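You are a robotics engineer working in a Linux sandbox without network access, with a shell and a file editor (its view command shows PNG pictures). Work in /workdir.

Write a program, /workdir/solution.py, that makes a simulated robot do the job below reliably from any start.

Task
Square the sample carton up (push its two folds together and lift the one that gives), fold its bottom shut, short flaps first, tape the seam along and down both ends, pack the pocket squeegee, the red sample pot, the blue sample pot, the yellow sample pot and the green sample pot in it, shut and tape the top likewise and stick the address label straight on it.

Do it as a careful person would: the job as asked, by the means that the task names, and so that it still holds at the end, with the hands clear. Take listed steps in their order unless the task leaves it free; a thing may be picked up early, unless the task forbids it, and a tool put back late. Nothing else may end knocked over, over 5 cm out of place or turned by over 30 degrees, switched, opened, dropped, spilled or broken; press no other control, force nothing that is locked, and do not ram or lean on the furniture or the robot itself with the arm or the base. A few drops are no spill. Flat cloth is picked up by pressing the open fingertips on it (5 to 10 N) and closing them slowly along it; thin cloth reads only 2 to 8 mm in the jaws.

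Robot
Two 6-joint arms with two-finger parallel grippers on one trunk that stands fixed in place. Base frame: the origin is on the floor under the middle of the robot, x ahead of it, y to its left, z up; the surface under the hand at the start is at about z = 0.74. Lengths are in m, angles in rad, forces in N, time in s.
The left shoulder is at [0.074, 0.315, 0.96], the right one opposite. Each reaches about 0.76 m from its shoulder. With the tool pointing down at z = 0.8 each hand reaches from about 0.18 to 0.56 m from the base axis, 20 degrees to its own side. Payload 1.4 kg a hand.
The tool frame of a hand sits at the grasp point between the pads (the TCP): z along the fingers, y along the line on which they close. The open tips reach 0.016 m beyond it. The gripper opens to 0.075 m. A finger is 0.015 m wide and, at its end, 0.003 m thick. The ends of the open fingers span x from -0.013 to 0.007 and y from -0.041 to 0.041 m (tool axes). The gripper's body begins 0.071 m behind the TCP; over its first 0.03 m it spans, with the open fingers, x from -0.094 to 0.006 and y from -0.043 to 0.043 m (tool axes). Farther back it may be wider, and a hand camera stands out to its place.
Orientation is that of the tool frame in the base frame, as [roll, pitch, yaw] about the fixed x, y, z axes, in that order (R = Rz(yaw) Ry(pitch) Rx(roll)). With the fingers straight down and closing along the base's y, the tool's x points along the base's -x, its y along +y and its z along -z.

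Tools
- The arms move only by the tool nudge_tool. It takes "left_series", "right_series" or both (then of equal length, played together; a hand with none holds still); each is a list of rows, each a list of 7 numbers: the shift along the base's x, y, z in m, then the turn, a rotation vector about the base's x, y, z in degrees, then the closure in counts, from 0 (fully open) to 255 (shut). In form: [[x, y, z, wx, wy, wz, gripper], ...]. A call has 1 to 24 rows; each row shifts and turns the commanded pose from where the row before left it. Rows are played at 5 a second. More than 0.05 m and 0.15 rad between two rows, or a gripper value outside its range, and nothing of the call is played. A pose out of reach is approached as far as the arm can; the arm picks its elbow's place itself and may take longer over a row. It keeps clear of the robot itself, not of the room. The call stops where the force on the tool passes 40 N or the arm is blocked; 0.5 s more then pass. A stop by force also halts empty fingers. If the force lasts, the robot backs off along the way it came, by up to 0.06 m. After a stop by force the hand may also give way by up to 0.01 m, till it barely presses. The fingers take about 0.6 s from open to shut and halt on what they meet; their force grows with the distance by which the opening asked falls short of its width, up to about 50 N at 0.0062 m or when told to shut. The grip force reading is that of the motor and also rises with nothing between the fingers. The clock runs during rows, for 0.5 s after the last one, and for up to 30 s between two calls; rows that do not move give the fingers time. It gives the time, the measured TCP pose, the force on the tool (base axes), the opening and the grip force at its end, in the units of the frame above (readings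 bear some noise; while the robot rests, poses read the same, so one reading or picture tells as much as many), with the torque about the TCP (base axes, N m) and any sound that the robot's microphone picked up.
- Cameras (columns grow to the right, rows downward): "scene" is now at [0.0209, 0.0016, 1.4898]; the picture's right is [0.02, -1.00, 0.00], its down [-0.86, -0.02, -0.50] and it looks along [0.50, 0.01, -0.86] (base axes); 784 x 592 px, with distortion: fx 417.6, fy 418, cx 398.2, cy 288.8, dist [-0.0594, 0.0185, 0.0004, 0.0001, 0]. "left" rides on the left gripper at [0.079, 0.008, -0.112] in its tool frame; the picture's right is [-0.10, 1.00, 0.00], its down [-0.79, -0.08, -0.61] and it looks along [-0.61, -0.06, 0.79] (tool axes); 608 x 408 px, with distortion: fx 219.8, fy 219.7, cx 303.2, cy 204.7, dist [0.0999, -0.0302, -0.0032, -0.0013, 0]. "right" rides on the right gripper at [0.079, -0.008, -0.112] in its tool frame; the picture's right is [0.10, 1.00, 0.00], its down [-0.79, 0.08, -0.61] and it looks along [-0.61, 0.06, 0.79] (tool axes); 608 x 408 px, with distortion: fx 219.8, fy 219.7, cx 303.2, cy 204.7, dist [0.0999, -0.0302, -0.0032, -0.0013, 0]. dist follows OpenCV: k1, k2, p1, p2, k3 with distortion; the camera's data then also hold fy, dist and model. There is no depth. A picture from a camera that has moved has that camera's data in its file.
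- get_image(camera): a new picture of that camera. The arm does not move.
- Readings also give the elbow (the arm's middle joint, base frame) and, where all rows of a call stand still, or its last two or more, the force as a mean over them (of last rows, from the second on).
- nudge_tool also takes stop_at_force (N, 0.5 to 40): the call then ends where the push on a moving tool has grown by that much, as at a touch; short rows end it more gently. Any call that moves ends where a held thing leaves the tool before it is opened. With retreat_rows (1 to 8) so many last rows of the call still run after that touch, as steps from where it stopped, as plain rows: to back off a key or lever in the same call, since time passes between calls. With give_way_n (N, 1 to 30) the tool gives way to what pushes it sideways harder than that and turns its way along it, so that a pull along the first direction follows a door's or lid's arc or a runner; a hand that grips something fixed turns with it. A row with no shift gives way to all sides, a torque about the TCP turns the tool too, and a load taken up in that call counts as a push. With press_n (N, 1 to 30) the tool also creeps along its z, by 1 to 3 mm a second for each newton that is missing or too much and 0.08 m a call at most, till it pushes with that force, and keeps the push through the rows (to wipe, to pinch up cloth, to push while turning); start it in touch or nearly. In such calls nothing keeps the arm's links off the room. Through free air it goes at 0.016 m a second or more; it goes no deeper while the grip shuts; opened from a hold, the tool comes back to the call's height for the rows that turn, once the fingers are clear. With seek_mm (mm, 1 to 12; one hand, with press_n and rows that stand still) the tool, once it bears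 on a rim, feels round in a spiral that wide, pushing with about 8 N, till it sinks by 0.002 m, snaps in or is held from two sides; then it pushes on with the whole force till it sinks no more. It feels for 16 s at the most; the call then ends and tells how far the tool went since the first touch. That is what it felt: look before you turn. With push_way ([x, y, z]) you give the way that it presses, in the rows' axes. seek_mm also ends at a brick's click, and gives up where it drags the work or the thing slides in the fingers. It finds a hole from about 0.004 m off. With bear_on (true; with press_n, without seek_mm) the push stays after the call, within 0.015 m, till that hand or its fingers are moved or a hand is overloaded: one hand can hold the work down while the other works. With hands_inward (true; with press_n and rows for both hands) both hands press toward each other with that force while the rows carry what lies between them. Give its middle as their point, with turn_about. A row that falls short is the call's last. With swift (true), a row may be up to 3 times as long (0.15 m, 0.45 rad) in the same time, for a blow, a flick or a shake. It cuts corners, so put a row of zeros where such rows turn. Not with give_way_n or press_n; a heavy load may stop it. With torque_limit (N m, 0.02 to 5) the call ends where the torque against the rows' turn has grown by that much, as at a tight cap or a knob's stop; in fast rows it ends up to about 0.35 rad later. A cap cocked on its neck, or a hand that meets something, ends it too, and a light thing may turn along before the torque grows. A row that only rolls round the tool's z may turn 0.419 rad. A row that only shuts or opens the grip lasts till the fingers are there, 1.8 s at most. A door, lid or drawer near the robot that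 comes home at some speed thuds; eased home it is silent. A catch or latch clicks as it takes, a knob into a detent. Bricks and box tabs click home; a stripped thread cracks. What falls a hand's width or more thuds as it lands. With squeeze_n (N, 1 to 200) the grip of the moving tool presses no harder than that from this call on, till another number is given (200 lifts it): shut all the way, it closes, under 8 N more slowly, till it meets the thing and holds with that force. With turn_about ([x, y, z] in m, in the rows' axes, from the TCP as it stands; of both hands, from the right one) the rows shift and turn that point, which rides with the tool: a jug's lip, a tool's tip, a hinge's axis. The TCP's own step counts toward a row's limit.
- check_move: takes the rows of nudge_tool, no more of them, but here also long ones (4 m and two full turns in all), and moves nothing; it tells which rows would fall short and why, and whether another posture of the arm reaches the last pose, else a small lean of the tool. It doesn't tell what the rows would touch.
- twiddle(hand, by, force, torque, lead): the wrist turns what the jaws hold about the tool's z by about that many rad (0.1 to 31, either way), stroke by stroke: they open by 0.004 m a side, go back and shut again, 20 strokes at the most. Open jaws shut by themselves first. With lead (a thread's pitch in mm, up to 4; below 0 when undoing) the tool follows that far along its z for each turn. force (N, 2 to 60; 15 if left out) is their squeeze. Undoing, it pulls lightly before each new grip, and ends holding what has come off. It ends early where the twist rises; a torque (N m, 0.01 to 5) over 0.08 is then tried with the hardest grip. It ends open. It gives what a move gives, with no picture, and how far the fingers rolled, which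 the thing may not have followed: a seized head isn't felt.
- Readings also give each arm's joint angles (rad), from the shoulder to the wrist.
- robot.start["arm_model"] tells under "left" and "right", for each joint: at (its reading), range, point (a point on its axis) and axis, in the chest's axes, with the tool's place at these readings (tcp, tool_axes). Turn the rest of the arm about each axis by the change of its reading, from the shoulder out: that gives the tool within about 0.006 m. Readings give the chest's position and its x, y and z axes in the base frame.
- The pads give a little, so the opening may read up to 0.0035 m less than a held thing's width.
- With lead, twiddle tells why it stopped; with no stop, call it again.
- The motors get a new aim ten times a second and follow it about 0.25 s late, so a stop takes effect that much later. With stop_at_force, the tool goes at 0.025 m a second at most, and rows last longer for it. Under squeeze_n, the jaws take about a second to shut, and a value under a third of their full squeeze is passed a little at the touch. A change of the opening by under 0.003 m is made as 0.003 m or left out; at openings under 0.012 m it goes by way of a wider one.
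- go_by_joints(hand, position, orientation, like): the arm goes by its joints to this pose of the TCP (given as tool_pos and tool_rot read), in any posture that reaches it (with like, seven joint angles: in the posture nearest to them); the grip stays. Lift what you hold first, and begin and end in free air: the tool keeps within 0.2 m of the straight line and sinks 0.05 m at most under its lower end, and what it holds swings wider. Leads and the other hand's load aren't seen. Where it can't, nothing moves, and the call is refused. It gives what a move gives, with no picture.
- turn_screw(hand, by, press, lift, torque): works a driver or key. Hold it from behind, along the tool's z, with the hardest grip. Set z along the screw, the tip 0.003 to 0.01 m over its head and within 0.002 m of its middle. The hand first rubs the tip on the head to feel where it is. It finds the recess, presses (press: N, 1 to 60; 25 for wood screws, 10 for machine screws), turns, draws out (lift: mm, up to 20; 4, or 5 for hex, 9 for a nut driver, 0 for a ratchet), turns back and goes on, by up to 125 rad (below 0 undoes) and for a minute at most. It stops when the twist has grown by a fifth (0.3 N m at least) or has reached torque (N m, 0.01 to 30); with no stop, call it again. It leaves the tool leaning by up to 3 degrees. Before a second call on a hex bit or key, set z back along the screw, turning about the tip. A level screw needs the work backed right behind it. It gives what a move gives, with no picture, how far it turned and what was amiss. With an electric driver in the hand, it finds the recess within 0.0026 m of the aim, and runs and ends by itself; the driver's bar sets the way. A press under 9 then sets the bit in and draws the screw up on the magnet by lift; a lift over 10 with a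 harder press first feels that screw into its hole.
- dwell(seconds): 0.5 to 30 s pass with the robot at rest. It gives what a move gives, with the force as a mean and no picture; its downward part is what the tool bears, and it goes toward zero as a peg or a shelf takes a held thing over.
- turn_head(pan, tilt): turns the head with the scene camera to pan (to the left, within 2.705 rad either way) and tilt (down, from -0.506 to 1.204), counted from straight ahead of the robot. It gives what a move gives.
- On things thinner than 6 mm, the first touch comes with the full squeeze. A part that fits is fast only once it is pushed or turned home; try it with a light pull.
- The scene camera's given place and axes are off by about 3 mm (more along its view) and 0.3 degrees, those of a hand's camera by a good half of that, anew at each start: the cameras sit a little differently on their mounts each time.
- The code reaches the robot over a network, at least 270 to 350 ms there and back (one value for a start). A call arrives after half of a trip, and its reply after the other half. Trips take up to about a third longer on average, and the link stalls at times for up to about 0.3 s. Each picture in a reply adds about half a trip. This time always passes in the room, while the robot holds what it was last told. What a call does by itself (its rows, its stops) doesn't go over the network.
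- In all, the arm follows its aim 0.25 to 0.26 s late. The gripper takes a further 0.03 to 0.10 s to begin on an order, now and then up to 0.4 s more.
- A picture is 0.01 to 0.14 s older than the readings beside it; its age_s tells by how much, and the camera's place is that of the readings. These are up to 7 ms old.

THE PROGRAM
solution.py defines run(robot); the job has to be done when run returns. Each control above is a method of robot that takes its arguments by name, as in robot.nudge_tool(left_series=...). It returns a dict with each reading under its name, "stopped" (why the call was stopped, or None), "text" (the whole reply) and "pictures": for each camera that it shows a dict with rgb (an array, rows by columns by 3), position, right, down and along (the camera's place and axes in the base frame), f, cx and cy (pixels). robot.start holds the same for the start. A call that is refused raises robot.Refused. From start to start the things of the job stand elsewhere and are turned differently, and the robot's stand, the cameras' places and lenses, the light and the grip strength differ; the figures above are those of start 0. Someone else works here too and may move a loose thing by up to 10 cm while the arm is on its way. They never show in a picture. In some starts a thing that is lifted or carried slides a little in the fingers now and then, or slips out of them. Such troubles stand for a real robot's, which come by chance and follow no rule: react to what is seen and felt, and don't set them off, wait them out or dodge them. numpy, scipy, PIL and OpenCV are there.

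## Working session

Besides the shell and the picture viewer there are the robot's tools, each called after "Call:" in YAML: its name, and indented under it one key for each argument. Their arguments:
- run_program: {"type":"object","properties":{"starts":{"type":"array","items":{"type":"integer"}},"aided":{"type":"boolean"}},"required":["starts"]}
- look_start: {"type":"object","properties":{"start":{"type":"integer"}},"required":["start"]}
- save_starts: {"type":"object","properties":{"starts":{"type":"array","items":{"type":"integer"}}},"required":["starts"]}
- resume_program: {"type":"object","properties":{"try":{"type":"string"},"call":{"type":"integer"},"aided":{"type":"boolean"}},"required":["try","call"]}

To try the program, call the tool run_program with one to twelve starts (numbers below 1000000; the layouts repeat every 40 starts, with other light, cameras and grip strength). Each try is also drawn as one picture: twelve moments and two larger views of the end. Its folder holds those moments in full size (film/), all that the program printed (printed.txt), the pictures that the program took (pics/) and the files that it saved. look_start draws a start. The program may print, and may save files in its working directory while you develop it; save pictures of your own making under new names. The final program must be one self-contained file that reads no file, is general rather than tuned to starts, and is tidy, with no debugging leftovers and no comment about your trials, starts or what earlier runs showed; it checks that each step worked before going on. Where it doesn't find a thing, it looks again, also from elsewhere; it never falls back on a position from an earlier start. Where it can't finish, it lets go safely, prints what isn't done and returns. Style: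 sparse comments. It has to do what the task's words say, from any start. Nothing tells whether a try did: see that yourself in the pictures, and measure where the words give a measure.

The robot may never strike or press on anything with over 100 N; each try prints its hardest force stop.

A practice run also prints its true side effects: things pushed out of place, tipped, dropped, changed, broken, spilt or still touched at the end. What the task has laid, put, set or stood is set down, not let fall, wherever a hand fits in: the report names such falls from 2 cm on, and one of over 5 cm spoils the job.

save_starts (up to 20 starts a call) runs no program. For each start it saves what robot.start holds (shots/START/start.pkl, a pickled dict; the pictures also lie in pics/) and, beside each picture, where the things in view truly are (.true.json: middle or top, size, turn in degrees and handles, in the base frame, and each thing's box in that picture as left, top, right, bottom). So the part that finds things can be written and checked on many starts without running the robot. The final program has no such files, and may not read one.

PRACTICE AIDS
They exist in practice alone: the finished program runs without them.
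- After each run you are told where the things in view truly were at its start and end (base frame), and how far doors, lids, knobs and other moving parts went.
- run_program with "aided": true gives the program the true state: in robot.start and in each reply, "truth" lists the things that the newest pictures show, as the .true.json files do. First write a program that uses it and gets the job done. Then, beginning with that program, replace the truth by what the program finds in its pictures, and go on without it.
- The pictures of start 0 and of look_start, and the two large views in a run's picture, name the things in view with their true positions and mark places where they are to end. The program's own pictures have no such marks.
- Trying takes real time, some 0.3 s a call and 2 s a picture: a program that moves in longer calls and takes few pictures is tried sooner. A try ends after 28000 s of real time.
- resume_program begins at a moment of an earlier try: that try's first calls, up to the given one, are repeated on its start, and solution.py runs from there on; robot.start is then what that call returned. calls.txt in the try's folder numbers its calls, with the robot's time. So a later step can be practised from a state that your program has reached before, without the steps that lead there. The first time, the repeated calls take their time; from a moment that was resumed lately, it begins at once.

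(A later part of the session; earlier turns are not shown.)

```bash
cd /workdir/dev; cat job.py
```

```text
SHAPES = {'tray': RIM, 'feeder': FEEDER, 'gun': GUN, 'squeegee': SQUEEGEE, **dict.fromkeys(POTS, POT)}
CREEP_S = 130


class Bench:
    """Finds the things and gets the hands and the carton to where a step needs them."""

    def __init__(self, robot):
        self.body = Body(robot)
        self.room = Room(self.body)
        self.things = self.room.things
        self.pan, self.gun_home, self.packed = None, None, {}

    @property
    def carton(self):
        return self.things['carton'][1]

    @property
    def roll(self):
        return self.things['carton'][0].roll

    def expect(self, spot=None, roll=None, walls=None, short=None, long=None):
        x = self.carton.copy()
        for part, value in ((np.s_[:3], spot), (3, walls), ([5, 7], short), ([4, 6], long)):
            if value is not None:
                x[part] = value
        self.things['carton'] = Carton(self.roll if roll is None else roll), x

    def rim(self, x):
        return axes_of(x, MIDDLE[self.roll] + 0.047)

    def top(self, x):
        return axes_of(x, MIDDLE[self.roll] + 0.053)

    def look(self, pan=-0.1):
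        if self.pan != pan:
            self.body.call('turn_head', pan=pan, tilt=1.0)
            self.pan = pan
        return self.body.look()

    def park(self, *hands):
        goals = {h: PARK[h] for h in hands or SIDE if np.linalg.norm(self.body.aim(h)[0] - PARK[h][0]) > 0.02}
        if goals:
            self.room.travel(**goals)

    def views(self, h):
        """Pictures of one side of the table, from the head and then from that side's hand."""
        self.park(h)
        for pan in (0.4, 0.1, 0.7):
            yield self.look(pan * SIDE[h])
        for turn in (0, -30, 30):
            R = rot(Z, turn * SIDE[h] + 15 * (h == 'left') - 15)
            self.room.travel(**{h: (vec(0.06, 0.3 * SIDE[h], 1.0) + 0.27 * R[:, 0], R @ rot(Y, -5) @ DOWN)})
            yield self.body.look(h)

    def spot(self, view, name):
        pots = [self.things[colour][1] for colour in POTS if colour in self.things]
        if name in POTS:
            return find_pot(view, name, self.on_carton)
        if name == 'squeegee':
            return find_squeegee(view, pots, self.on_carton)
        if name == 'tray':
            return find_tray(view, self.things['squeegee'][1], pots) if 'squeegee' in self.things else None
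        return {'feeder': find_label, 'gun': find_gun}[name](view)

    def on_carton(self, point):
        return bool((abs((point - self.carton[:2]) @ rot(Z, self.carton[2])[:2, :2]) < (HALF_L, HALF_W)).all())

    def search(self, h, *names):
        missing = list(names)
        for view in self.views(h):
            for name in list(missing):
                x = self.spot(view, name)
                if x is not None:
                    self.things[name] = SHAPES[name], x
                    missing.remove(name)
            if not missing:
                return
        raise Trouble('not found: ' + ', '.join(missing))

    def calibrate(self):
        """Learns how the arms and cameras truly stand. Gives a new picture, if the carton lay still meanwhile."""
        body = self.body
        swing(body, **PARK)
        views = [self.look(pan) for pan in (0.4, -0.55, -0.1)]
        view, (flat, share) = max(((view, find_flat(view)) for view in views[::-1]), key=lambda seen: min(seen[1][1], 0.8))
        if share < 0.5:
            raise Trouble('the flat carton was not found')
        survey, good = Survey(body, view, flat), dict.fromkeys(SIDE, 0)
        for other in views:
            if other is not view:
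                survey.add(other)
        for h in SIDE:
            for pose in survey_poses(body, h, flat, 6, 0):
                swing(body, **{h: pose})
                good[h] += survey.add(body.look(h))
            swing(body, **{h: PARK[h]})
        flat = survey.finish()
        self.things['carton'] = Carton(0), flat_carton(flat)
        view = self.look()
        return view if min(good.values()) > 2 and np.abs((find_flat(view)[0] - flat) * vec(1, 1, 0.15)).max() < 0.004 else None

    def take_stock(self):
        view = self.calibrate() or self.calibrate() or self.calibrate()
        if view is None:
            raise Trouble('the hands could not be checked against the carton')
        self.room.edge = find_table_edge(view)
        for pan in (-0.1, 0.2, -0.4):
            poster = find_poster(view if pan == self.pan else self.look(pan))
            if poster is not None:
                self.room.add_poster(poster)
                break
        self.search('left', *POTS, 'squeegee', 'tray')
        self.search('right', 'feeder', 'gun')
        self.gun_home = self.things['gun'][1]

    def locate(self, view, walls=0.0, short=0.0, long=0.0):
        """The carton in a picture, with its angles free by so much, and whether it is there."""
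        shape, x = self.things['carton']
        if x[3] < 3 and not walls:
            flat, share = find_flat(view)
            return flat_carton(flat), share > 0.55
        others, angles = self.room.solids(['carton']), (walls, long, short, long, short)
        near = fit(view, shape, x, (0.025, 0.025, 10, *angles), others, 2400 if any(angles) else 1200)
        far = fit(view, shape, x, (0.12, 0.12, 35, *angles), others, 7200)
        if far[1] > near[1]:
            far = fit(view, shape, far[0], (0.012, 0.012, 5, *np.multiply(angles, 0.5)), others)
        x, share = far if far[1] > near[1] + 0.03 else near
        return x, share > 0.5

    def see_carton(self, **free):
        for pan in (-0.1, 0.15, -0.35):
            x, found = self.locate(self.look(pan), **free)
            if found:
                self.things['carton'] = self.things['carton'][0], x
                return x
        raise Trouble('the carton is not as it should be')

    def in_place(self):
        x, found = self.locate(self.look())
        return not found or (np.linalg.norm(x[:2] - self.carton[:2]) < 0.012 and abs(x[2] - self.carton[2]) < 5)

    def ways_up(self, station, height, skip=()):
        return {h: way_up(self.room.judge(h, skip, self.body.opening(h), self.room.held[h]), pose, height) for h, pose in station.items()}

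    def descend(self, ways):
        self.body.move(**{h: way[-2::-1] for h, way in ways.items()}, step=0.025)
        self.body.settle(*ways)

    def rise(self, height, *hands, skip=()):
        self.body.relax(*hands)
        self.body.move(**{h: way[1:] for h, way in self.ways_up({h: self.body.aim(h) for h in hands}, height, skip).items()}, step=0.03)

    def begin(self, station, height, need=None, usual=None):
        """Brings the hands down to their first station at the carton, which is first put where the step has room."""
        for _ in range(4):
            if need:
                self.arrange(need, usual)
            ways = self.ways_up(station(self.carton), height)
            self.room.travel(**{h: way[-1] for h, way in ways.items()})
            if self.in_place():
                self.descend(ways)
                return self.carton
            self.park(*ways)
            self.see_carton()
        raise Trouble('the carton does not stay in its place')

    def finish(self, height, **free):
        self.rise(height, *SIDE)
        self.park()
        return self.see_carton(**free)

    def standing_room(self, roll, x):
        gap = Blocks(self.room.blocks(['carton'])).clearance(outline(roll, x))
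        return min(gap - 0.008, 0.5 * (x[0] - self.room.edge - (0.095 if roll % 180 else 0.055)))

    def clamp_pitch(self, roll, *spots):
        """The room that both hands have on the carton at these spots, and their best pitch."""
        best = -1.0, 0
        for pitch in (45, 30, 58, 15):
            best = max(best, (self.room.spare([clamp(x, MIDDLE[roll], pitch, 0, 0.015) for x in spots]), pitch))
            if best[0] > 0.012:
                break
        return best

    def arrange(self, need, usual):
        def worth(spot):
            x = np.r_[spot, self.carton[3:]]
            room = min(self.standing_room(self.roll, x), 0.012)
            if room > -0.01:
                room = min(room, need(x), self.clamp_pitch(self.roll, x)[0] if x[3] > 45 else 1.0)
            return room - 0.0007 * (((spot - usual) / vec(0.08, 0.08, 12)) ** 2).sum() - 0.1 * (room < -0.01)
        if worth(self.carton[:3]) > 0.009:
            return
        best = best_spot(worth, usual)
        for slack in (0.003, 0.006):
            if worth(self.carton[:3]) > worth(best) - slack:
                return
            (self.carry if self.carton[3] > 45 else self.slide)(best)

    def slide(self, spot):
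        body = self.body
        body.jaws(left=0, right=0, rows=1)
        x = self.begin(lambda x: dragging(x, 0, 0.015), 0.08)[:3]
        body.move(**dragging(x, 3.5), step=0.008)
        count = int(max(np.linalg.norm(spot[:2] - x[:2]) / 0.02, abs(spot[2] - x[2]) / 8)) + 1
        way = [dragging(x + (spot - x) * min(1.0, k / count), 3.5) for k in range(1, count + 4)]
        body.follow(way, limit=5, yielding=SIDE, step=0.012)
        body.let_up(*SIDE)
        self.expect(spot)
        self.finish(0.07)

    def take(self, pitch, need=None, usual=None):
        self.body.jaws(left=0, right=0, rows=1)
        height = MIDDLE[self.roll]
        x = self.begin(lambda x: clamp(x, height, pitch(x), 0, 0.02), 0.08, need, usual)
        self.body.through([clamp(x, height, pitch(x)), clamp(x, height, pitch(x), self.clamp_force())], step=0.008, rest=2)
        return x, pitch(x)

    def clamp_force(self):
        return 10 if self.packed else 6

    def put(self, spot, roll, pitch):
        height = MIDDLE[roll]
        self.body.through([clamp(spot, height - 0.002, pitch, self.clamp_force()), clamp(spot, height, pitch), clamp(spot, height, pitch, 0, 0.025)], step=0.008)
        self.expect(spot, roll)
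        self.finish(0.08)

    def carry(self, spot):
        x, pitch = self.take(lambda x: self.clamp_pitch(self.roll, x, spot)[1])
        height, force = MIDDLE[self.roll] + 0.02, self.clamp_force()
        self.body.through([clamp(x, height, pitch, force)] + [clamp(y, height, pitch, force) for y in np.linspace(x[:3], spot, 5)[1:]], step=0.012, turn=0.05)
        self.put(spot, self.roll, pitch)

    def roll_over(self):
        """Turns the carton a quarter turn forward between both hands."""
        roll, below, ahead = self.roll, MIDDLE[self.roll], FORWARD[self.roll]

        def station(x, spot, first, share, force=0.0):
            a = np.radians(88 * share)
            height = below * np.cos(a) + ahead * np.sin(a) + np.interp(share, (0, 0.7, 1), (0.02, 0.016, 0.006))
            return clamp(x[:3] + min(1.0, 2 * share) * (spot - x[:3]), height, first - 88 * share, force)

        def first_pitch(x):
            return max((66, 58, 73), key=lambda p: min(0.01, self.room.spare([clamp(x, below, p, 0, 0.015)])))

        def worth(spot):
            load = held_by(clamp(x, below, first)['left'], outline(roll, x))
            room = min(self.room.spare([station(x, spot, first, share) for share in (0.25, 0.5, 0.75)], loads=(load, NOTHING)),
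                       self.room.spare([clamp(spot, ahead, first - 88, 0, 0.015)]), self.standing_room(roll + 90, np.r_[spot, x[3:]]),
                       self.clamp_pitch(roll + 90, spot)[0])
            return min(room, 0.012) - 0.0007 * (((spot - usual) / vec(0.05, 0.05, 8)) ** 2).sum()
        usual = vec(0.41, -0.06, -90)
        x, first = self.take(first_pitch, lambda x: self.room.spare([clamp(x, below, 66, 0, 0.015)]), usual)
        spot = best_spot(worth, usual)
        self.body.through([station(x, spot, first, share, 6) for share in np.linspace(0, 1, 13)], step=0.02, turn=0.08)
        if roll == 90:
            self.expect(short=0, long=0)
        self.put(spot, roll + 90, first - 88)


def best_spot(worth, usual):
    best = vec(*usual)
    if worth(best) < 0.011:
        best = max((best + (x, y, turn) for x in (-0.09, -0.045, 0, 0.045) for y in (-0.08, -0.03, 0.02, 0.07) for turn in (-14, 0, 14)), key=worth)
    return climb(worth, best, (0.025, 0.025, 8), 90, 0.011)


def flat_carton(x):
    return vec(*x[:2] + 0.075 * _rz(x[2])[:2, 0], np.degrees(x[2]), 2, 0, 0, 0, 0)


class Folder(Bench):
    """Squares the carton, folds its flaps and tapes them."""

    def squaring_room(self, x):
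        square = np.r_[tube(x, 0, 0, 0)[:2], x[2], 90, x[4:]]
        return min(self.room.spare([{'right': scooping(x, 0.275, 0, 0.03)}], (0, 0.03)), self.room.spare([{'right': squeezing(x, 0.37)}], (0, 0.075)),
                   self.room.spare([{'left': backstop('left', x, 48, 0, 0.01), 'right': shearing('right', x, a, 5, 0.01)} for a in (15, 115)]),
                   self.clamp_pitch(0, square)[0])

    def open_tube(self):
        """Lifts the right fold and pushes it toward the left one until the walls part."""
        body = self.body

        def station(x):
            body.jaws(left=0, right=0.03, rows=1)
            return {'left': backstop('left', x, 30, 0.018, 0.008), 'right': scooping(x, 0.275, 0.018, 0.03)}
        x = self.begin(station, 0.08, self.squaring_room, (0.38, -0.12, -95))
        body.through([{'left': backstop('left', x, 30, gap=gap), 'right': scooping(x, along, -0.004, 0.03)} for gap, along in ((0.005, 0.27), (0, 0.24))], step=0.006)
        body.move(right=scooping(x, 0.235, 0.03, 0.03), step=0.01)
        body.grip['right'] = 0.0
        body.move(right=[scooping(x, 0.225, 0.04, 0.075), squeezing(x, 0.37)], step=0.006)
        for length in np.arange(0.355, 0.29, -0.01):
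            if not body.move(right=squeezing(x, length), step=0.006, rest=2) or np.linalg.norm(body.pose('right')[0] - body.pose('left')[0]) < 0.277:
                break
        _, u, _ = axes_of(x)
        body.move(right=[shifted(body.pose('right'), d) for d in (0.03 * u - 0.02 * Z, 0.085 * u - 0.03 * Z, 0.1 * u)], step=0.012)
        body.move(left=backstop('left', x, 30, 0.005, 0.008), step=0.01)
        self.expect(walls=14)
        self.finish(0.08, walls=12)

    def shear(self, h, angle, seconds):
        """One hand pushes the walls over to that angle and holds them there, against the other."""
        body, other = self.body, 'left' if h == 'right' else 'right'
        body.jaws(left=0, right=0, rows=1)
        x = self.begin(lambda x: {other: backstop(other, x, 48, 0.018, 0.008), h: shearing(h, x, x[3], 0, 0.02)}, 0.08)
        body.move(**{other: [backstop(other, x, 48, gap=0.005), backstop(other, x, 48)], h: shearing(h, x, x[3])}, step=0.006)
        angles = np.linspace(x[3], angle, int(abs(angle - x[3]) / 7) + 2)
        body.follow([{h: shearing(h, x, a, 4)} for a in (*angles[1:], angle, angle)], limit=9, step=0.01)
        body.wait(seconds)
        body.relax(h)
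        back = np.linspace(angle, 90 + 22 * SIDE[h] if h == 'right' else 100, 8)
        body.move(**{h: [shearing(h, x, a, 2) for a in back[:3]] + [shearing(h, x, a) for a in back[3:]] + [shearing(h, x, back[-1], 0, 0.02)]}, step=0.01)
        body.move(**{other: backstop(other, x, 48, 0.005, 0.012)}, step=0.01)
        self.expect((*tube(x, 0, 0, 0)[:2], x[2]), walls=85)
        return self.finish(0.08, walls=16)[3]

    def square_up(self):
        for _ in range(3):
            self.open_tube()
            if self.carton[3] > 5:
                break
            self.expect(walls=2)
        else:
            raise Trouble('the carton does not open')
        held, seconds = 112, 90
        for _ in range(6):
            angle = self.shear('right', held, seconds) if self.carton[3] < 90 else self.shear('left', 72, seconds)
            if abs(angle - 90) < 1.6:
                return
            seconds = CREEP_S * np.log((held - angle) / (held - 90.0)) if angle < 90 else CREEP_S * np.log((angle - 72) / 18.0)
        raise Trouble('the carton does not stay square')

    def fold_short(self):
        body, deepest, seconds = self.body, 112 if self.packed else 125, 90 if self.packed else 55

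        def station(x, angle, share=0.0):
            return {h: on_short_flap(h, self.rim(x), angle, share * np.interp(angle, (-5, 0, 30, 140), (0, 0.08, 0.2, 0.42))) for h in SIDE}
        for _ in range(4):
            first = self.carton[[5, 7]].min() - 25
            body.jaws(left=0, right=0, rows=1)
            x = self.begin(lambda x: station(x, first), 0.06, lambda x: self.room.spare([station(x, a, 1) for a in (-25, 40, deepest)]), (0.41, -0.06, -88))
            body.through([station(x, a, 1) for a in np.linspace(first + 10, deepest, 14)], step=0.012)
            body.wait(seconds)
            body.through([station(x, a, max(0.0, (a - 85) / (deepest - 85))) for a in np.linspace(deepest, 55, 8)], step=0.015)
            self.expect(short=85)
            if self.finish(0.06, short=25)[[5, 7]].min() > 84:
                return
            seconds = 60
        raise Trouble('the short flaps do not stay down')

    def taping_room(self, x):
        top, wall, r = self.top(x), HALF_L + 0.002 + ROLLER_RADIUS, ROLLER_RADIUS
        u = top[1]
        gun = held_by((GRIP_AT, GRIP), GUN_BEADS)
        early = [{'left': on_seam(top, 18), 'right': rolling(top, *w)} for w in ((wall + 0.015, -0.055, 5), (wall, 0.018, 8), (0.025, r, 15, -8 * Z))]
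        late = [{'left': on_corner(top, 12), 'right': rolling(top, *w)} for w in ((-0.095, r, 39, -6 * Z), (-wall, -0.058, 47, 4 * u), (-wall - 0.02, -0.05, 32))]
        return min(self.room.spare(early, (0.036, 0.024), (NOTHING, gun)), self.room.spare(late, (0, 0.024), (NOTHING, gun)),
                   self.room.spare([{h: on_long_flap(h, self.rim(x), a, moment) for h in SIDE} for a, moment in ((-22, 0), (88, 0.5))]))

    def fold_long(self):
        body = self.body

        def station(x, angle, share=0.0):
            return {h: on_long_flap(h, self.rim(x), angle, share * np.interp(angle, (-5, 0, 20, 90), (0, 0.15, 0.35, 0.5))) for h in SIDE}
        for _ in range(3):
            first = self.carton[[4, 6]].min() - 22
            x = self.begin(lambda x: body.jaws(left=0, right=0, rows=1) and station(x, first), 0.06, self.taping_room, (0.43, -0.085, -54))
            body.follow([station(x, a, 1) for a in (-8, 0, 5, 10, 16, 23, 30, 38, 46, 54, 62, 70, 78, 85, 88) if a > first + 10], step=0.012)
            body.wait(60)
            body.follow([station(x, a, max(0.0, (a - 55) / 35)) for a in range(80, 49, -10)], step=0.015)
            body.relax(*SIDE)
            body.move(**station(x, 30), step=0.015)
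            self.expect(long=58)
            if self.finish(0.06, long=22)[[4, 6]].min() > 42:
                return
        raise Trouble('the long flaps do not stay down')

    def hover(self, h, name, grasp, opening):
        """Lowers an open hand round a thing after a close look at it."""
        for _ in range(4):
            shape, x = self.things[name]
            pose = grasp(x)
            self.body.jaws(**{h: opening}, rows=1)
            ways = self.ways_up({h: pose}, 0.085, [name])
            self.room.travel(**{h: ways[h][-1]})
            view = self.body.look(h)
            seen, share = fit(view, shape, x, (0.014, 0.014, 0 if name in POTS else 6), self.room.solids([name]))
            if share > 0.55:
                self.things[name] = shape, seen
                turn, o = rot(Z, seen[2] - x[2]), standing_at(x)[0]
                way = [(standing_at(seen)[0] + turn @ (p - o), turn @ R) for p, R in ways[h]]
                self.descend({h: way[1:]})
                self.descend({h: way[:2]})
                return way[0]
            self.search(h, name)
        raise Trouble(f'the {name} is not where it was seen')

    def lift_gun(self, grasp):
        body = self.body
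        for _ in range(3):
            pose = self.hover('right', 'gun', grasp, 0.06)
            body.jaws(right=0, rows=5)
            if 0.017 < body.width('right') < 0.03:
                x = self.things.pop('gun')[1]
                o, G = standing_at(x)
                self.room.held['right'] = held_by(pose, carried(GUN_BEADS, o + GUN_HEIGHT * Z, G))
                body.load['right'] = 3.7, (o + G @ vec(0.015, 0, GUN_HEIGHT) - pose[0]) @ pose[1]
                return x
            body.jaws(right=0.06)
            self.rise(0.09, 'right')
            self.search('right', 'gun')
        raise Trouble('the tape gun could not be gripped')

    def lay_gun(self, x, pose):
        body = self.body
        body.move(right=shifted(pose, 0.012 * Z), step=0.02)
        body.settle('right')
        body.move(right=pose, step=0.008)
        body.load['right'], self.room.held['right'], self.things['gun'] = (0.0, np.zeros(3)), NOTHING, (GUN, x)
        body.move(right=pose)
        body.jaws(right=0.06)
        self.rise(0.09, 'right', skip=['gun'])

    @staticmethod
    def turned_gun(x, yaw):
        return vec(*x[:2] + ((rot(Z, x[2]) - rot(Z, yaw)) @ HUB)[:2], yaw)

    def wrist_turn(self, x):
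        """How far the gun must be turned for the hand to take it with the camera toward its nose."""
        return next((turn for turn in range(0, 60, 2) if self.body.margin('right', on_handle(self.turned_gun(x, x[2] + turn))) > 0.09), 0)

    def turn_gun(self, yaw):
        grip = rot(Y, -5) @ DOWN
        x = self.lift_gun(lambda x: on_handle(x, grip=grip))
        way = [self.turned_gun(x, a) for a in np.linspace(x[2], yaw, 5)]
        self.body.move(right=[shifted(on_handle(y, grip=grip), 0.015 * Z) for y in way], step=0.015, turn=0.06)
        self.lay_gun(way[-1], on_handle(way[-1], grip=grip))

    def take_gun(self):
        x = self.things['gun'][1]
        if self.wrist_turn(x) > 8:
            self.turn_gun(x[2] + self.wrist_turn(x))
        self.lift_gun(lambda x: on_handle(x, self.wrist_turn(x)))
        self.room.held['right'] = held_by((GRIP_AT, GRIP), GUN_BEADS)
        self.rise(0.12, 'right')

    def return_gun(self):
        x = self.turned_gun(self.gun_home, self.gun_home[2] + self.wrist_turn(self.gun_home))
        ways = self.ways_up({'right': shifted(on_handle(x), 0.012 * Z)}, 0.11)
        self.room.travel(right=ways['right'][-1])
        self.body.move(right=ways['right'][:0:-1], step=0.025)
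        self.lay_gun(x, on_handle(x))

    def lay_tape(self, top):
        body, u, r = self.body, top[1], ROLLER_RADIUS
        wall = HALF_L + 0.002 + r

        def fly(*way):
            body.relax('right')
            body.move(right=[rolling(top, *w) for w in way], step=0.01, turn=0.05)
            body.settle('right')

        def roll(*way):
            body.heard = ''
            body.follow([{'right': rolling(top, *w)} for w in way], limit=6, yielding=['right'], step=0.008, turn=0.05)
            return 'rip' in body.heard

        def along(*places):
            return [(s, r, np.interp(s, (-0.1, -0.02, 0.025, 0.1), (40, 20, 15, 12)), -np.interp(s, (-0.1, -0.06), (6, 8)) * Z) for s in places]
        self.room.travel(right=rolling(top, wall + 0.02, 0.05, 5))
        for force in (6, 8, 10):
            fly((wall + 0.012, -0.056, 5))
            if roll((wall, -0.056, 5, -2 * u), *[(wall, z, 5, -force * u) for z in (-0.056, -0.045, -0.033, -0.021, -0.011)]):
                break
            fly((wall + 0.012, -0.011, 5))
        fly((wall + 0.003, -0.007, 5), (wall + 0.002, 0.018, 8), (HALF_L - 0.01, 0.018, 12))
        roll((HALF_L - 0.011, r, 12, -3 * Z), *along(0.095, 0.078, 0.06, 0.042, 0.025))
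        body.let_up('left')
        body.move(left=on_seam(top, 0, 0.025), step=0.015)
        body.jaws(left=0, rows=1)
        body.move(left=[on_corner(top, 0, 0.03), on_corner(top, 0, 0.012)], step=0.02)
        body.settle('left')
        body.follow([{'left': on_corner(top, force)} for force in (3, 8, 12, 12)], yielding=['left'], step=0.012)
        roll(*along(0.02, 0, -0.02, -0.04, -0.06, -0.08, -0.095))
        fly((-0.098, r + 0.002, 41), (-0.105, r + 0.008, 42), (-wall - 0.008, r + 0.002, 45))
        fly((-wall - 0.006, -0.012, 47))
        roll((-wall, -0.012, 47, 2 * u), *[(-wall, z, 47, 4 * u) for z in (-0.012, -0.024, -0.036, -0.048, -0.058)])
        roll(*[(-wall, -0.058, lean, 4 * u) for lean in (42, 37, 32)])
        body.relax('right')
        body.move(right=[rolling(top, *w) for w in ((-wall - 0.002, -0.058, 32), (-wall - 0.02, -0.05, 30), (-wall - 0.02, 0, 22), (-wall - 0.015, 0.06, 15))], step=0.008, turn=0.05)
        body.move(right=rolling(top, 0.15, 0.07, 10))

    def tape(self):
        body = self.body
        for _ in range(2):
            self.arrange(self.taping_room, (0.43, -0.085, -54))
            self.take_gun()
            self.see_carton()
            body.jaws(left=0.07, rows=1)
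            top = self.top(self.begin(lambda x: {'left': on_seam(self.top(x), 0, 0.055)}, 0.04))
            body.follow([{'left': on_seam(top, force, z)} for force, z in ((2, 0.032), (5, 0.022), (9, 0.012), (14, 0.002))], step=0.012)
            body.jaws(left=0.036)
            body.follow([{'left': on_seam(top, 18)}] * 2, yielding=['left'], step=0.012)
            self.expect(long=90)
            self.lay_tape(self.top(self.see_carton()))
            body.let_up('left')
            self.rise(0.07, 'left')
            self.return_gun()
            self.expect(long=80)
            self.park()
            if self.see_carton(long=25)[[4, 6]].min() > 80:
                self.expect(short=90, long=90)
                return
        raise Trouble('the tape does not hold the flaps')
```

```bash
cd /workdir/dev; cat pack.py poses.py
```

```text
PINCH = vec(-0.003, 0, 0.008)
FLOOR = 0.008
# Place in the carton (along, across), then the hand's turn, roll and pitch there, and the way in which to pack tight.
SLOTS = {'squeegee': ((-0.04, 0, 10, 0, 2), (-1, 0)),
         'red': ((0.072, 0.036, 14, 15, 42), (0.8, 0.6)), 'blue': ((0.072, -0.036, -14, -15, 42), (0.8, -0.6)),
         'yellow': ((0.016, 0.036, 0, 15, 6), (0.8, 0.6)), 'green': ((0.016, -0.036, 0, -15, 6), (0.8, -0.6))}
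LABEL = Shape([((0, 0, 0.1063), (0.057, 0.038, 0.0003))])


def tilted(turn, roll, pitch):
    return rot(Z, turn) @ rot(X, roll) @ rot(Y, -pitch) @ DOWN


def aligned(name, x, turn):
    """The thing's place with the turn that it takes on between jaws of that turn."""
    return vec(x[0], x[1], turn if name in POTS else turn + (x[2] - turn + 90) // 180 * 180)


def gripping(name, x, turn, roll, pitch):
    o, C = standing_at(x)
    R = tilted(turn, roll, pitch)
    if name in POTS:
        return o + 0.037 * Z - R @ PINCH, R
    ahead = C[:, 0] * np.sign(C[:, 0] @ rot(Z, turn)[:, 0])
    return o + 0.033 * ahead + (0.016 + 0.03 * abs(R[2, 1])) * Z - R @ PINCH, R


def beads_of(name, x):
    return carried(POT_BEADS if name in POTS else SQUEEGEE_BEADS, *standing_at(x))


class Job(Folder):
    """Packs and labels the carton."""

    def plan_grip(self, name, x, pitch):
        """The hand's turn, roll and pitch for a thing, as near to that pitch as there is room, and that room."""
        room = self.room.judge('left', [name], 0.068)

        def worth(d):
            askew = abs(aligned(name, x, d[0])[2] - x[2]) % 360 if name not in POTS else 0.0
            askew = min(askew, 360 - askew)
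            return (min(room(gripping(name, x, *d)), 0.006) - 0.00002 * (abs(d[2] - pitch) + askew + 3 * abs(d[1]))
                    - 0.0005 * (max(0, abs(d[2] - pitch) - 12) / 8 + max(0, askew - 20) + max(0, abs(d[1]) - 15)))
        turns = range(-110, 111, 20) if name in POTS else (x[2] + 90) % 180 - 90 + vec(-180, 0, 180)
        radial = heading(-homeward('left', x))
        starts = sorted(((t, 0, p) for t in turns for p in (pitch, pitch + 12, 30)), key=lambda d: 1e-6 * abs(d[0] - radial) - worth(d))
        best = max((climb(worth, d, (15, 5, 8), 90, 0.0059) for d in starts[:2]), key=worth)
        return best, room(gripping(name, x, *best))

    def pick(self, name, pitch):
        """Lifts a thing with the left hand. Gives the hand's angles, or nothing if the thing did not come along."""
        body, plans = self.body, []

        def grasp(x):
            plans.append(self.plan_grip(name, x, pitch)[0])
            return gripping(name, x, *plans[-1])
        pose = self.hover('left', name, grasp, 0.068)
        body.jaws(left=0, rows=7, squeeze_n=14)
        x = aligned(name, self.things.pop(name)[1], plans[-1][0])
        self.room.held['left'] = held_by(pose, beads_of(name, x))
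        self.upright = pose[1].T @ rot(Z, x[2])
        self.rise(0.08, 'left', skip=['tray'])
        return plans[-1] if self.has_hold() else None

    def has_hold(self):
        if 0.044 < self.body.width('left') < 0.062:
            return True
        self.room.held['left'] = NOTHING
        return False

    def release(self, opening):
        self.body.jaws(left=opening)
        self.room.held['left'] = NOTHING

    def bring_near(self, name, angles, pitch):
        """Sets the held thing down where the hand can take it anew at that pitch."""
        room, load, spots = self.room.judge('left', width=0.068), self.room.held['left'], []
        blocks = Blocks(self.room.blocks())
        for reach in np.arange(0.28, 0.5, 0.025):
            for turn in range(-50, 61, 6):
                x = vec(*vec(0.06, 0.3) + reach * rot(Z, turn)[:2, 0], turn)
                gaps = blocks.clearance(beads_of(name, x)) - 0.01, 0.3 * (x[0] - self.room.edge - 0.05)
                if min(gaps) > 0:
                    spots.append((min(*gaps, room(gripping(name, x, turn, *angles[1:])), room(gripping(name, x, turn, 0, pitch)), 0.015) - 0.00002 * abs(turn), x))
        if not spots:
            raise Trouble(f'no free place to take the {name} anew')
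        x = max(spots, key=lambda spot: spot[0])[1]
        pose = shifted(gripping(name, x, x[2], *angles[1:]), -0.003 * Z)
        ways = self.ways_up({'left': pose}, 0.085)
        self.room.travel(left=ways['left'][-1])
        if self.has_hold():
            self.descend({'left': ways['left'][1:]})
            self.body.move(left=pose, step=0.008)
            self.things[name] = SHAPES[name], vec(*(pose[0] + pose[1] @ load[:, :3].mean(0))[:2], heading((pose[1] @ self.upright)[:, 0]))
            self.release(0.068)
            self.rise(0.08, 'left', skip=[name])
            return True
        return False

    def inside(self, x):
        """The carton's walls and flaps, and what has been packed."""
        o, C = standing_at(x)
        return WELL.blocks(x[:3]) + [(p + 0.004 * Z, *rest) for name, y in self.packed.items()
                                     for p, *rest in SHAPES[name].blocks((*(o + C @ vec(y[0], y[1], 0))[:2], x[2] + y[2]))]

    def plan_release(self, name, x):
        """Poses that lead up from where the held thing is set down in the carton, and its place there."""
        (start, pull), load, (o, C) = SLOTS[name], self.room.held['left'], standing_at(x)
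        around = self.inside(x)
        room, blocks = self.room.judge('left', ['carton'], 0.061, more=around), Blocks(around)

        def pose_at(d):
            R = C @ tilted(*d[2:])
            balls = carried(load, np.zeros(3), R)
            return o + C @ vec(d[0], d[1], FLOOR) - vec(*balls[:, :2].mean(0), (balls[:, 2] - balls[:, 3]).min()), R

        def worth(d):
            pose = pose_at(d)
            tilt = np.degrees(np.arccos(min(1.0, (pose[1] @ self.upright)[2, 2])))
            tight = min(room(pose) - 0.004, 0) + min(blocks.clearance(carried(load, *pose)) - 0.002, 0)
            return 4 * tight + d[:2] @ pull - 0.0001 * tilt - 0.002 * max(0, tilt - 18) - (name not in POTS) * 0.2 * abs(d[1])
        d = start
        for size in (1.0, 0.4):
            d = climb(worth, d, size * vec(0.008, 0.008, 10, 6, 6), 250)
        pose = pose_at(d)
        way = way_up(self.room.judge('left', ['carton'], 0.061, load, around), pose, 0.19, PINCH, 0.021)
        return way, vec(d[0], d[1], heading((C.T @ pose[1] @ self.upright)[:, 0]))

    def put_in(self, name):
        body = self.body
        for _ in range(4):
            x = self.carton
            way, place = self.plan_release(name, x)
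            self.room.travel(left=way[-1])
            if self.in_place():
                break
            self.park('left')
            self.see_carton()
        if not self.has_hold():
            return False
        for part in (way[5:], way[2:6]):
            self.descend({'left': part})
        if not self.has_hold():
            body.move(left=way[3:], step=0.025)
            return False
        nudge = standing_at(x)[1] @ vec(*SLOTS[name][1], 0) * 0.003
        body.move(left=[way[1], way[0], shifted(way[0], nudge)], step=0.008)
        self.release(0.062)
        body.move(left=way[1:], step=0.02)
        view = body.look('left')
        self.park('left')
        x = self.see_carton()
        o, C = standing_at(x)
        view.p = view.p - 0.004 * Z
        seen, share = fit(view, SHAPES[name], (*(o + C @ vec(place[0], place[1], 0))[:2], x[2] + place[2]), (0.015, 0.015, 0 if name in POTS else 12), self.inside(x))
        self.packed[name] = vec(*(C.T @ (standing_at(seen)[0] - o))[:2], seen[2] - x[2]) if share > 0.5 else place
        return True

    def packing_room(self, x):
        o, C = standing_at(x)
        poses = [touch(o + C @ vec(s, w, height), C @ tilted(0, 400 * w, pitch))
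                 for s, w, height, pitch in ((-0.01, 0, 0.012, 0), (0.015, 0, 0.09, 6), (0.02, 0.036, 0.03, 4), (0.02, -0.036, 0.03, 4), (0.075, 0, 0.03, 42))]
        return self.room.spare([{'left': pose} for pose in poses])

    def pack(self, name):
        pitch = SLOTS[name][0][4]
        self.arrange(self.packing_room, (0.36, -0.04, -62))
        for _ in range(6):
            angles = self.pick(name, pitch)
            if angles is None:
                self.search('left', name)
            elif abs(angles[2] - pitch) > 16 or abs(angles[1]) > 8:
                if not self.bring_near(name, angles, pitch):
                    self.search('left', name)
            elif self.put_in(name):
                return self.body.jaws(left=0, rows=1, squeeze_n=200)
            else:
                self.search('left', name)
        raise Trouble(f'the {name} could not be packed')

    def label_grip(self, x, more=()):
        """The room for the hand at the label's end, and its dip and turn."""
        o, C = standing_at(x)
        room = self.room.judge('right', ['feeder', 'carton'], 0.03, more=[FEEDER.blocks(x)[0], *more])
        options = [(min(0.008, *(room(pinching(o + 0.075 * Z - back * C[:, 1], C[:, 1], dip, turn)) for back in (0.043, 0.088)))
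                    - 0.00005 * (abs(dip - 28) + abs(turn - 9)), dip, turn) for dip in (28, 36, 44) for turn in (9, 0, 22, -12)]
        return max(options)

    def label_place(self, x):
        c, u, w = self.top(x)
        return c - 0.034 * w, u

    def labelling_room(self, x):
        middle, u = self.label_place(x)
        o, C = standing_at(self.things['feeder'][1])
        _, dip, turn = self.grip_for_label
        hand = np.concatenate(arm_beads('right', pinching(o + 0.075 * Z - 0.07 * C[:, 1], C[:, 1], dip, turn), 0.03))
        stations = [{'right': laying(middle, -u, 0.075, turn)}, {'right': shifted(laying(middle, -u, 0.008, turn), 0.03 * u)},
                    {h: on_label(h, middle, u, 0.05, 5) for h in SIDE}]
        return min(self.room.spare(stations, (0.045, 0.045)), Blocks(Carton(270).blocks(x)).clearance(hand) - 0.01)

    def peel(self):
        body = self.body
        for _ in range(3):
            self.search('right', 'feeder')
            o, C = standing_at(self.things['feeder'][1])
            _, dip, turn = self.label_grip(self.things['feeder'][1], Carton(270).blocks(self.carton))
            along, end = C[:, 1], o + 0.075 * Z - 0.043 * C[:, 1]
            body.jaws(right=0.04, rows=1)
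            ways = self.ways_up({'right': pinching(end - 0.03 * along, along, dip, turn)}, 0.08)
            self.room.travel(right=ways['right'][-1])
            self.descend(ways)
            body.move(right=pinching(end, along, dip, turn), step=0.01)
            body.settle('right')
            body.jaws(right=0)
            body.move(right=[pinching(end - back * along + up * Z, along, dip, turn) for back, up in ((0.012, 0.003), (0.03, 0.012), (0.045, 0.04), (0.045, 0.08))], step=0.006)
            body.move(right=pinching(end - 0.045 * along + 0.16 * Z, along, 30, turn), step=0.015)
            if self.holds_label():
                return turn
        raise Trouble('the label could not be peeled off')

    def holds_label(self):
        self.body.look('right')
        return True

    def label(self):
        body = self.body
        self.grip_for_label = self.label_grip(self.things['feeder'][1])
        self.arrange(self.labelling_room, (0.41, -0.06, -90))
        turn = self.peel()
        p, R = pinching(np.zeros(3), X, 25, turn)
        self.room.held['right'] = held_by((p, R), np.concatenate([beads((0.02, y, -0.01), (0.075, y, -0.062), 0.012, 4) for y in (-0.03, 0, 0.03)]))

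        def over(x):
            middle, u = self.label_place(x)
            return {'right': laying(middle, -u, 0.08, turn)}
        middle, u = self.label_place(self.begin(over, 0.04))
        body.move(right=[laying(middle, -u, height, turn) for height in (0.062, 0.045, 0.025, 0.008)], step=0.006)
        self.room.held['right'] = NOTHING
        body.jaws(left=0.045, rows=1)
        self.room.travel(left=on_label('left', middle, u, 0.02, 0, 0.07))
        body.move(left=on_label('left', middle, u, 0.02, 0, 0.015))
        body.settle('left')
        body.follow([{'left': on_label('left', middle, u, 0.02, force)} for force in (2, 5)], limit=4, yielding=['left'], step=0.008)
        body.jaws(right=0.012)
        body.move(right=[shifted(laying(middle, -u, 0.01, turn), 0.03 * u), shifted(laying(middle, -u, 0.05, turn), 0.035 * u)], step=0.008)
        body.jaws(right=0.045, rows=1)
        body.move(right=[on_label('right', middle, u, 0.03, 0, 0.06), on_label('right', middle, u, 0.012, 0, 0.02)], step=0.025)
        body.settle('right')
        body.follow([{'left': on_label('left', middle, u, 0.02, 5), 'right': on_label('right', middle, u, 0.012, 5)}] +
                    [{h: on_label(h, middle, u, along, 5) for h in SIDE} for along in (0.025, 0.038, 0.052)], limit=4, yielding=SIDE, step=0.008)
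        body.let_up(*SIDE)
        self.finish(0.06)

    def let_go(self):
        self.park()

    def steps(self):
        closing = [('fold the short {} flaps', self.fold_short), ('fold the long {} flaps', self.fold_long), ('tape the {}', self.tape)]
        return ([('look round', self.take_stock), ('square the carton', self.square_up), ('turn it bottom up', self.roll_over)]
                + [(text.format('bottom'), step) for text, step in closing] + [('lay it on its side', self.roll_over), ('stand it upright', self.roll_over)]
                + [(f'pack the {name}' + ' pot' * (name in POTS), lambda name=name: self.pack(name)) for name in SLOTS]
                + [(text.format('top'), step) for text, step in closing] + [('stick the label on', self.label)])


def run(robot):
    job = Job(robot)
    steps = job.steps()
    for i, (_, step) in enumerate(steps):
        try:
            step()
        except (Trouble, robot.Refused) as trouble:
            job.let_go()
            print(f'Stopped, as {trouble}. Not done:', '; '.join(text for text, _ in steps[i:]))
            return


FORWARD = {0: 0.126, 90: 0.0785, 180: 0.0528}
ROLLER, ROLLER_RADIUS = vec(0.139, -0.049, 0), 0.012
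HUB, GUN_HEIGHT = vec(0.036, 0.009, 0), 0.029
GRIP_AT, GRIP = vec(-0.055, -0.017, -0.006), rot(Y, -15) @ DOWN @ rot(Z, 180)
GUN_BEADS = np.r_[beads((-0.143, -0.017, 0), (-0.03, -0.017, 0), 0.016, 7), [(0.128, -0.04, 0, 0.027), (0.09, -0.02, 0, 0.027)],
                  np.c_[HUB + ring_edges(0.03)[:, 0], np.full(8, 0.029)]]
RIM = Shape([((s * 0.083, 0, 0.006), (0.003, 0.125, 0.006)) for s in (-1, 1)] + [((0, s * 0.123, 0.006), (0.085, 0.003, 0.006)) for s in (-1, 1)])
WELL = Shape([((s * 0.1245, 0, 0.09), (0.02, 0.115, 0.09)) for s in (-1, 1)] + [((0, s * 0.0945, 0.09), (0.145, 0.02, 0.09)) for s in (-1, 1)])
POT_BEADS = np.c_[np.concatenate([ring_edges(0.024).reshape(-1, 3)[::3] + z * Z for z in (0.007, 0.043)]), np.full(32, 0.003)]
SQUEEGEE_BEADS = np.concatenate([beads((-0.042, y, z), (0.042, y, z), 0.003, 7) for y in (-0.024, 0, 0.024) for z in (0.007, 0.023)])


def held_by(pose, balls):
    """Balls in the axes of a tool."""
    return np.c_[(balls[:, :3] - pose[0]) @ pose[1], balls[:, 3]]


def outline(roll, x):
    points = Carton(roll).points(np.array([x], float))[0][:, ::5].reshape(-1, 3)[::2]
    return np.c_[points, np.full(len(points), 0.004)]


def axes_of(x, height=0.0):
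    """The carton's middle at a height over the table, its long axis (to the right) and its short one (away)."""
    o, C = standing_at(x)
    return o + height * Z, C[:, 0], C[:, 1]


def leaning(toward, deg, camera):
    """Tool axes for fingers that point down while the hand leans toward a level direction."""
    a = np.radians(deg)
    return frame(-unit(toward) * np.sin(a) - Z * np.cos(a), camera)


def touch(point, R, force=(0, 0, 0), tip=TIP):
    return pressing((point - R @ tip, R), force, point)


def homeward(h, point):
    return vec(0.06 - point[0], 0.3 * SIDE[h] - point[1], 0)


def dragging(x, force=0.0, height=0.0):
    """Both closed hands on the flat carton."""
    o, u, _ = axes_of(x, 0.012 + height)
    points = {h: o - 0.085 * SIDE[h] * u for h in SIDE}
    return {h: touch(p, leaning(homeward(h, p), np.interp(np.linalg.norm(homeward(h, p)), (0.25, 0.65), (10, 45)), homeward(h, p)), -force * Z)
            for h, p in points.items()}


def tube(x, along, across, height):
    """A point given from the middle of the wall on which the carton lies."""
    o, u, w = axes_of(x, height)
    return o + (along - 0.075 * np.cos(np.radians(x[3]))) * u + across * w


def backstop(h, x, lean, height=-0.003, gap=0.0):
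    """Closed fingers on the table against a lower fold."""
    _, u, w = axes_of(x)
    return touch(tube(x, -SIDE[h] * (0.107 + gap), -0.01, height), leaning(-SIDE[h] * u, lean, -w))


def scooping(x, along, height, opening, slope=40):
    """The right hand's lower fingertip at the flat carton's right fold."""
    _, u, w = axes_of(x)
    R = leaning(u, 90 - slope, -w)
    return touch(tube(x, along, -0.02, height), R, tip=TIP - np.sign(R[2, 1]) * (opening / 2 + 0.003) * Y)


def squeezing(x, length):
    """The lifted right fold between the open fingers, at that distance from the left fold."""
    along, height = vec(-0.105, 0) + length * rot(Z, 20)[:2, 0] - 0.087 * rot(Z, 35)[:2, 0]
    return scooping(x, along, height, 0.075, 35)


def shearing(h, x, angle, force=0.0, gap=0.0):
    """Upright closed fingers that push an upper fold toward the lower fold across, with the walls at that angle."""
    _, u, w = axes_of(x)
    a, side = np.radians(angle), -SIDE[h]
    fold = tube(x, 0.105 * side + 0.152 * np.cos(a), -0.025, 0.004 + 0.152 * np.sin(a))
    inward = unit(tube(x, -0.105 * side, -0.025, 0) - fold)
    point = fold - gap * inward
    return pressing((point + 0.009 * side * u - min(0.016, fold[2] - TABLE - 0.02) * Z, frame(-Z, -w)), force * inward, point)


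def clamp(x, height, pitch, force=0.0, gap=0.0):
    """Both closed hands on the middles of the end walls."""
    c, u, w = axes_of(x, height)
    return {h: touch(c - SIDE[h] * (HALF_L + gap) * u, rot(u, pitch) @ leaning(-SIDE[h] * u, 42, -w), force * SIDE[h] * u) for h in SIDE}


def on_short_flap(h, rim, angle, moment=0.0):
    c, u, w = rim
    n, a = -SIDE[h] * u, np.radians(angle)
    out, lever = n * np.cos(a) + Z * np.sin(a), np.interp(angle, (80, 135), (0.06, 0.042))
    point = c + HALF_L * n + lever * (Z * np.cos(a) - n * np.sin(a)) + 0.003 * out - 0.032 * w
    return touch(point, leaning(n, np.interp(angle, (0, 90, 135), (35, 28, 16)), -w), -moment / lever * out)


def on_long_flap(h, rim, angle, moment=0.0):
    c, u, w = rim
    n, a = SIDE[h] * w, np.radians(angle)
    out = n * np.cos(a) + Z * np.sin(a)
    point = c + 0.004 * Z + HALF_W * n + 0.054 * (Z * np.cos(a) - n * np.sin(a)) + 0.003 * out - 0.004 * SIDE[h] * u
    if h == 'left':
        R, tip = leaning(0.3 * n - u, 50, -n), vec(0.006, 0, 0.016)
    else:
        R, tip = leaning(n + 0.6 * u, 48, n + 0.6 * u), vec(np.interp(angle, (0, 70), (-0.01, 0.005)), 0, 0.016)
    return touch(point, R, -moment / 0.054 * out, tip)


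def on_seam(top, force=0.0, height=0.0):
    """The open left hand with a finger on each long flap."""
    c, u, _ = top
    return touch(c - 0.04 * u + height * Z, leaning(-u, 45, -u), -force * Z, vec(0.007, 0, 0.016))


def on_corner(top, force=0.0, height=0.0):
    c, u, w = top
    return touch(c - 0.07 * u + 0.054 * w + height * Z, leaning(w - u, 58, rot(Z, 187) @ u), -force * Z, vec(0.004, 0, 0.016))


def rolling(top, along, height, lean, force=(0, 0, 0)):
    """The gun nose down with its roller there, to lay tape from the right end to the left."""
    c, u, w = top
    point, G = c + along * u + height * Z, rot(w, -lean) @ np.column_stack([-Z, u, -w])
    return pressing((point + G @ (GRIP_AT - ROLLER), G @ GRIP), force, point)


def on_handle(x, turn=0.0, grip=GRIP):
    o, G = standing_at(x)
    return o + G @ GRIP_AT + GUN_HEIGHT * Z, rot(Z, turn) @ G @ grip


def pinching(point, along, dip, turn):
    """The right hand on the near end of a label that runs that way."""
    across = cross(Z, along)
    return touch(point, rot(across, dip) @ rot(Z, turn) @ frame(along, across))


def laying(middle, along, height, turn):
    """The hand with the label, whose far end lies in its place."""
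    return pinching(middle + (0.057 - np.sqrt(0.1 ** 2 - min(height, 0.064) ** 2)) * along + height * Z, along, 25, turn)


def on_label(h, middle, u, along, force=0.0, height=0.0):
    n = -SIDE[h] * u
    return touch(middle + along * n + height * Z, leaning(n, 45, n), -force * Z, vec(0.007, 0, 0.016))
```

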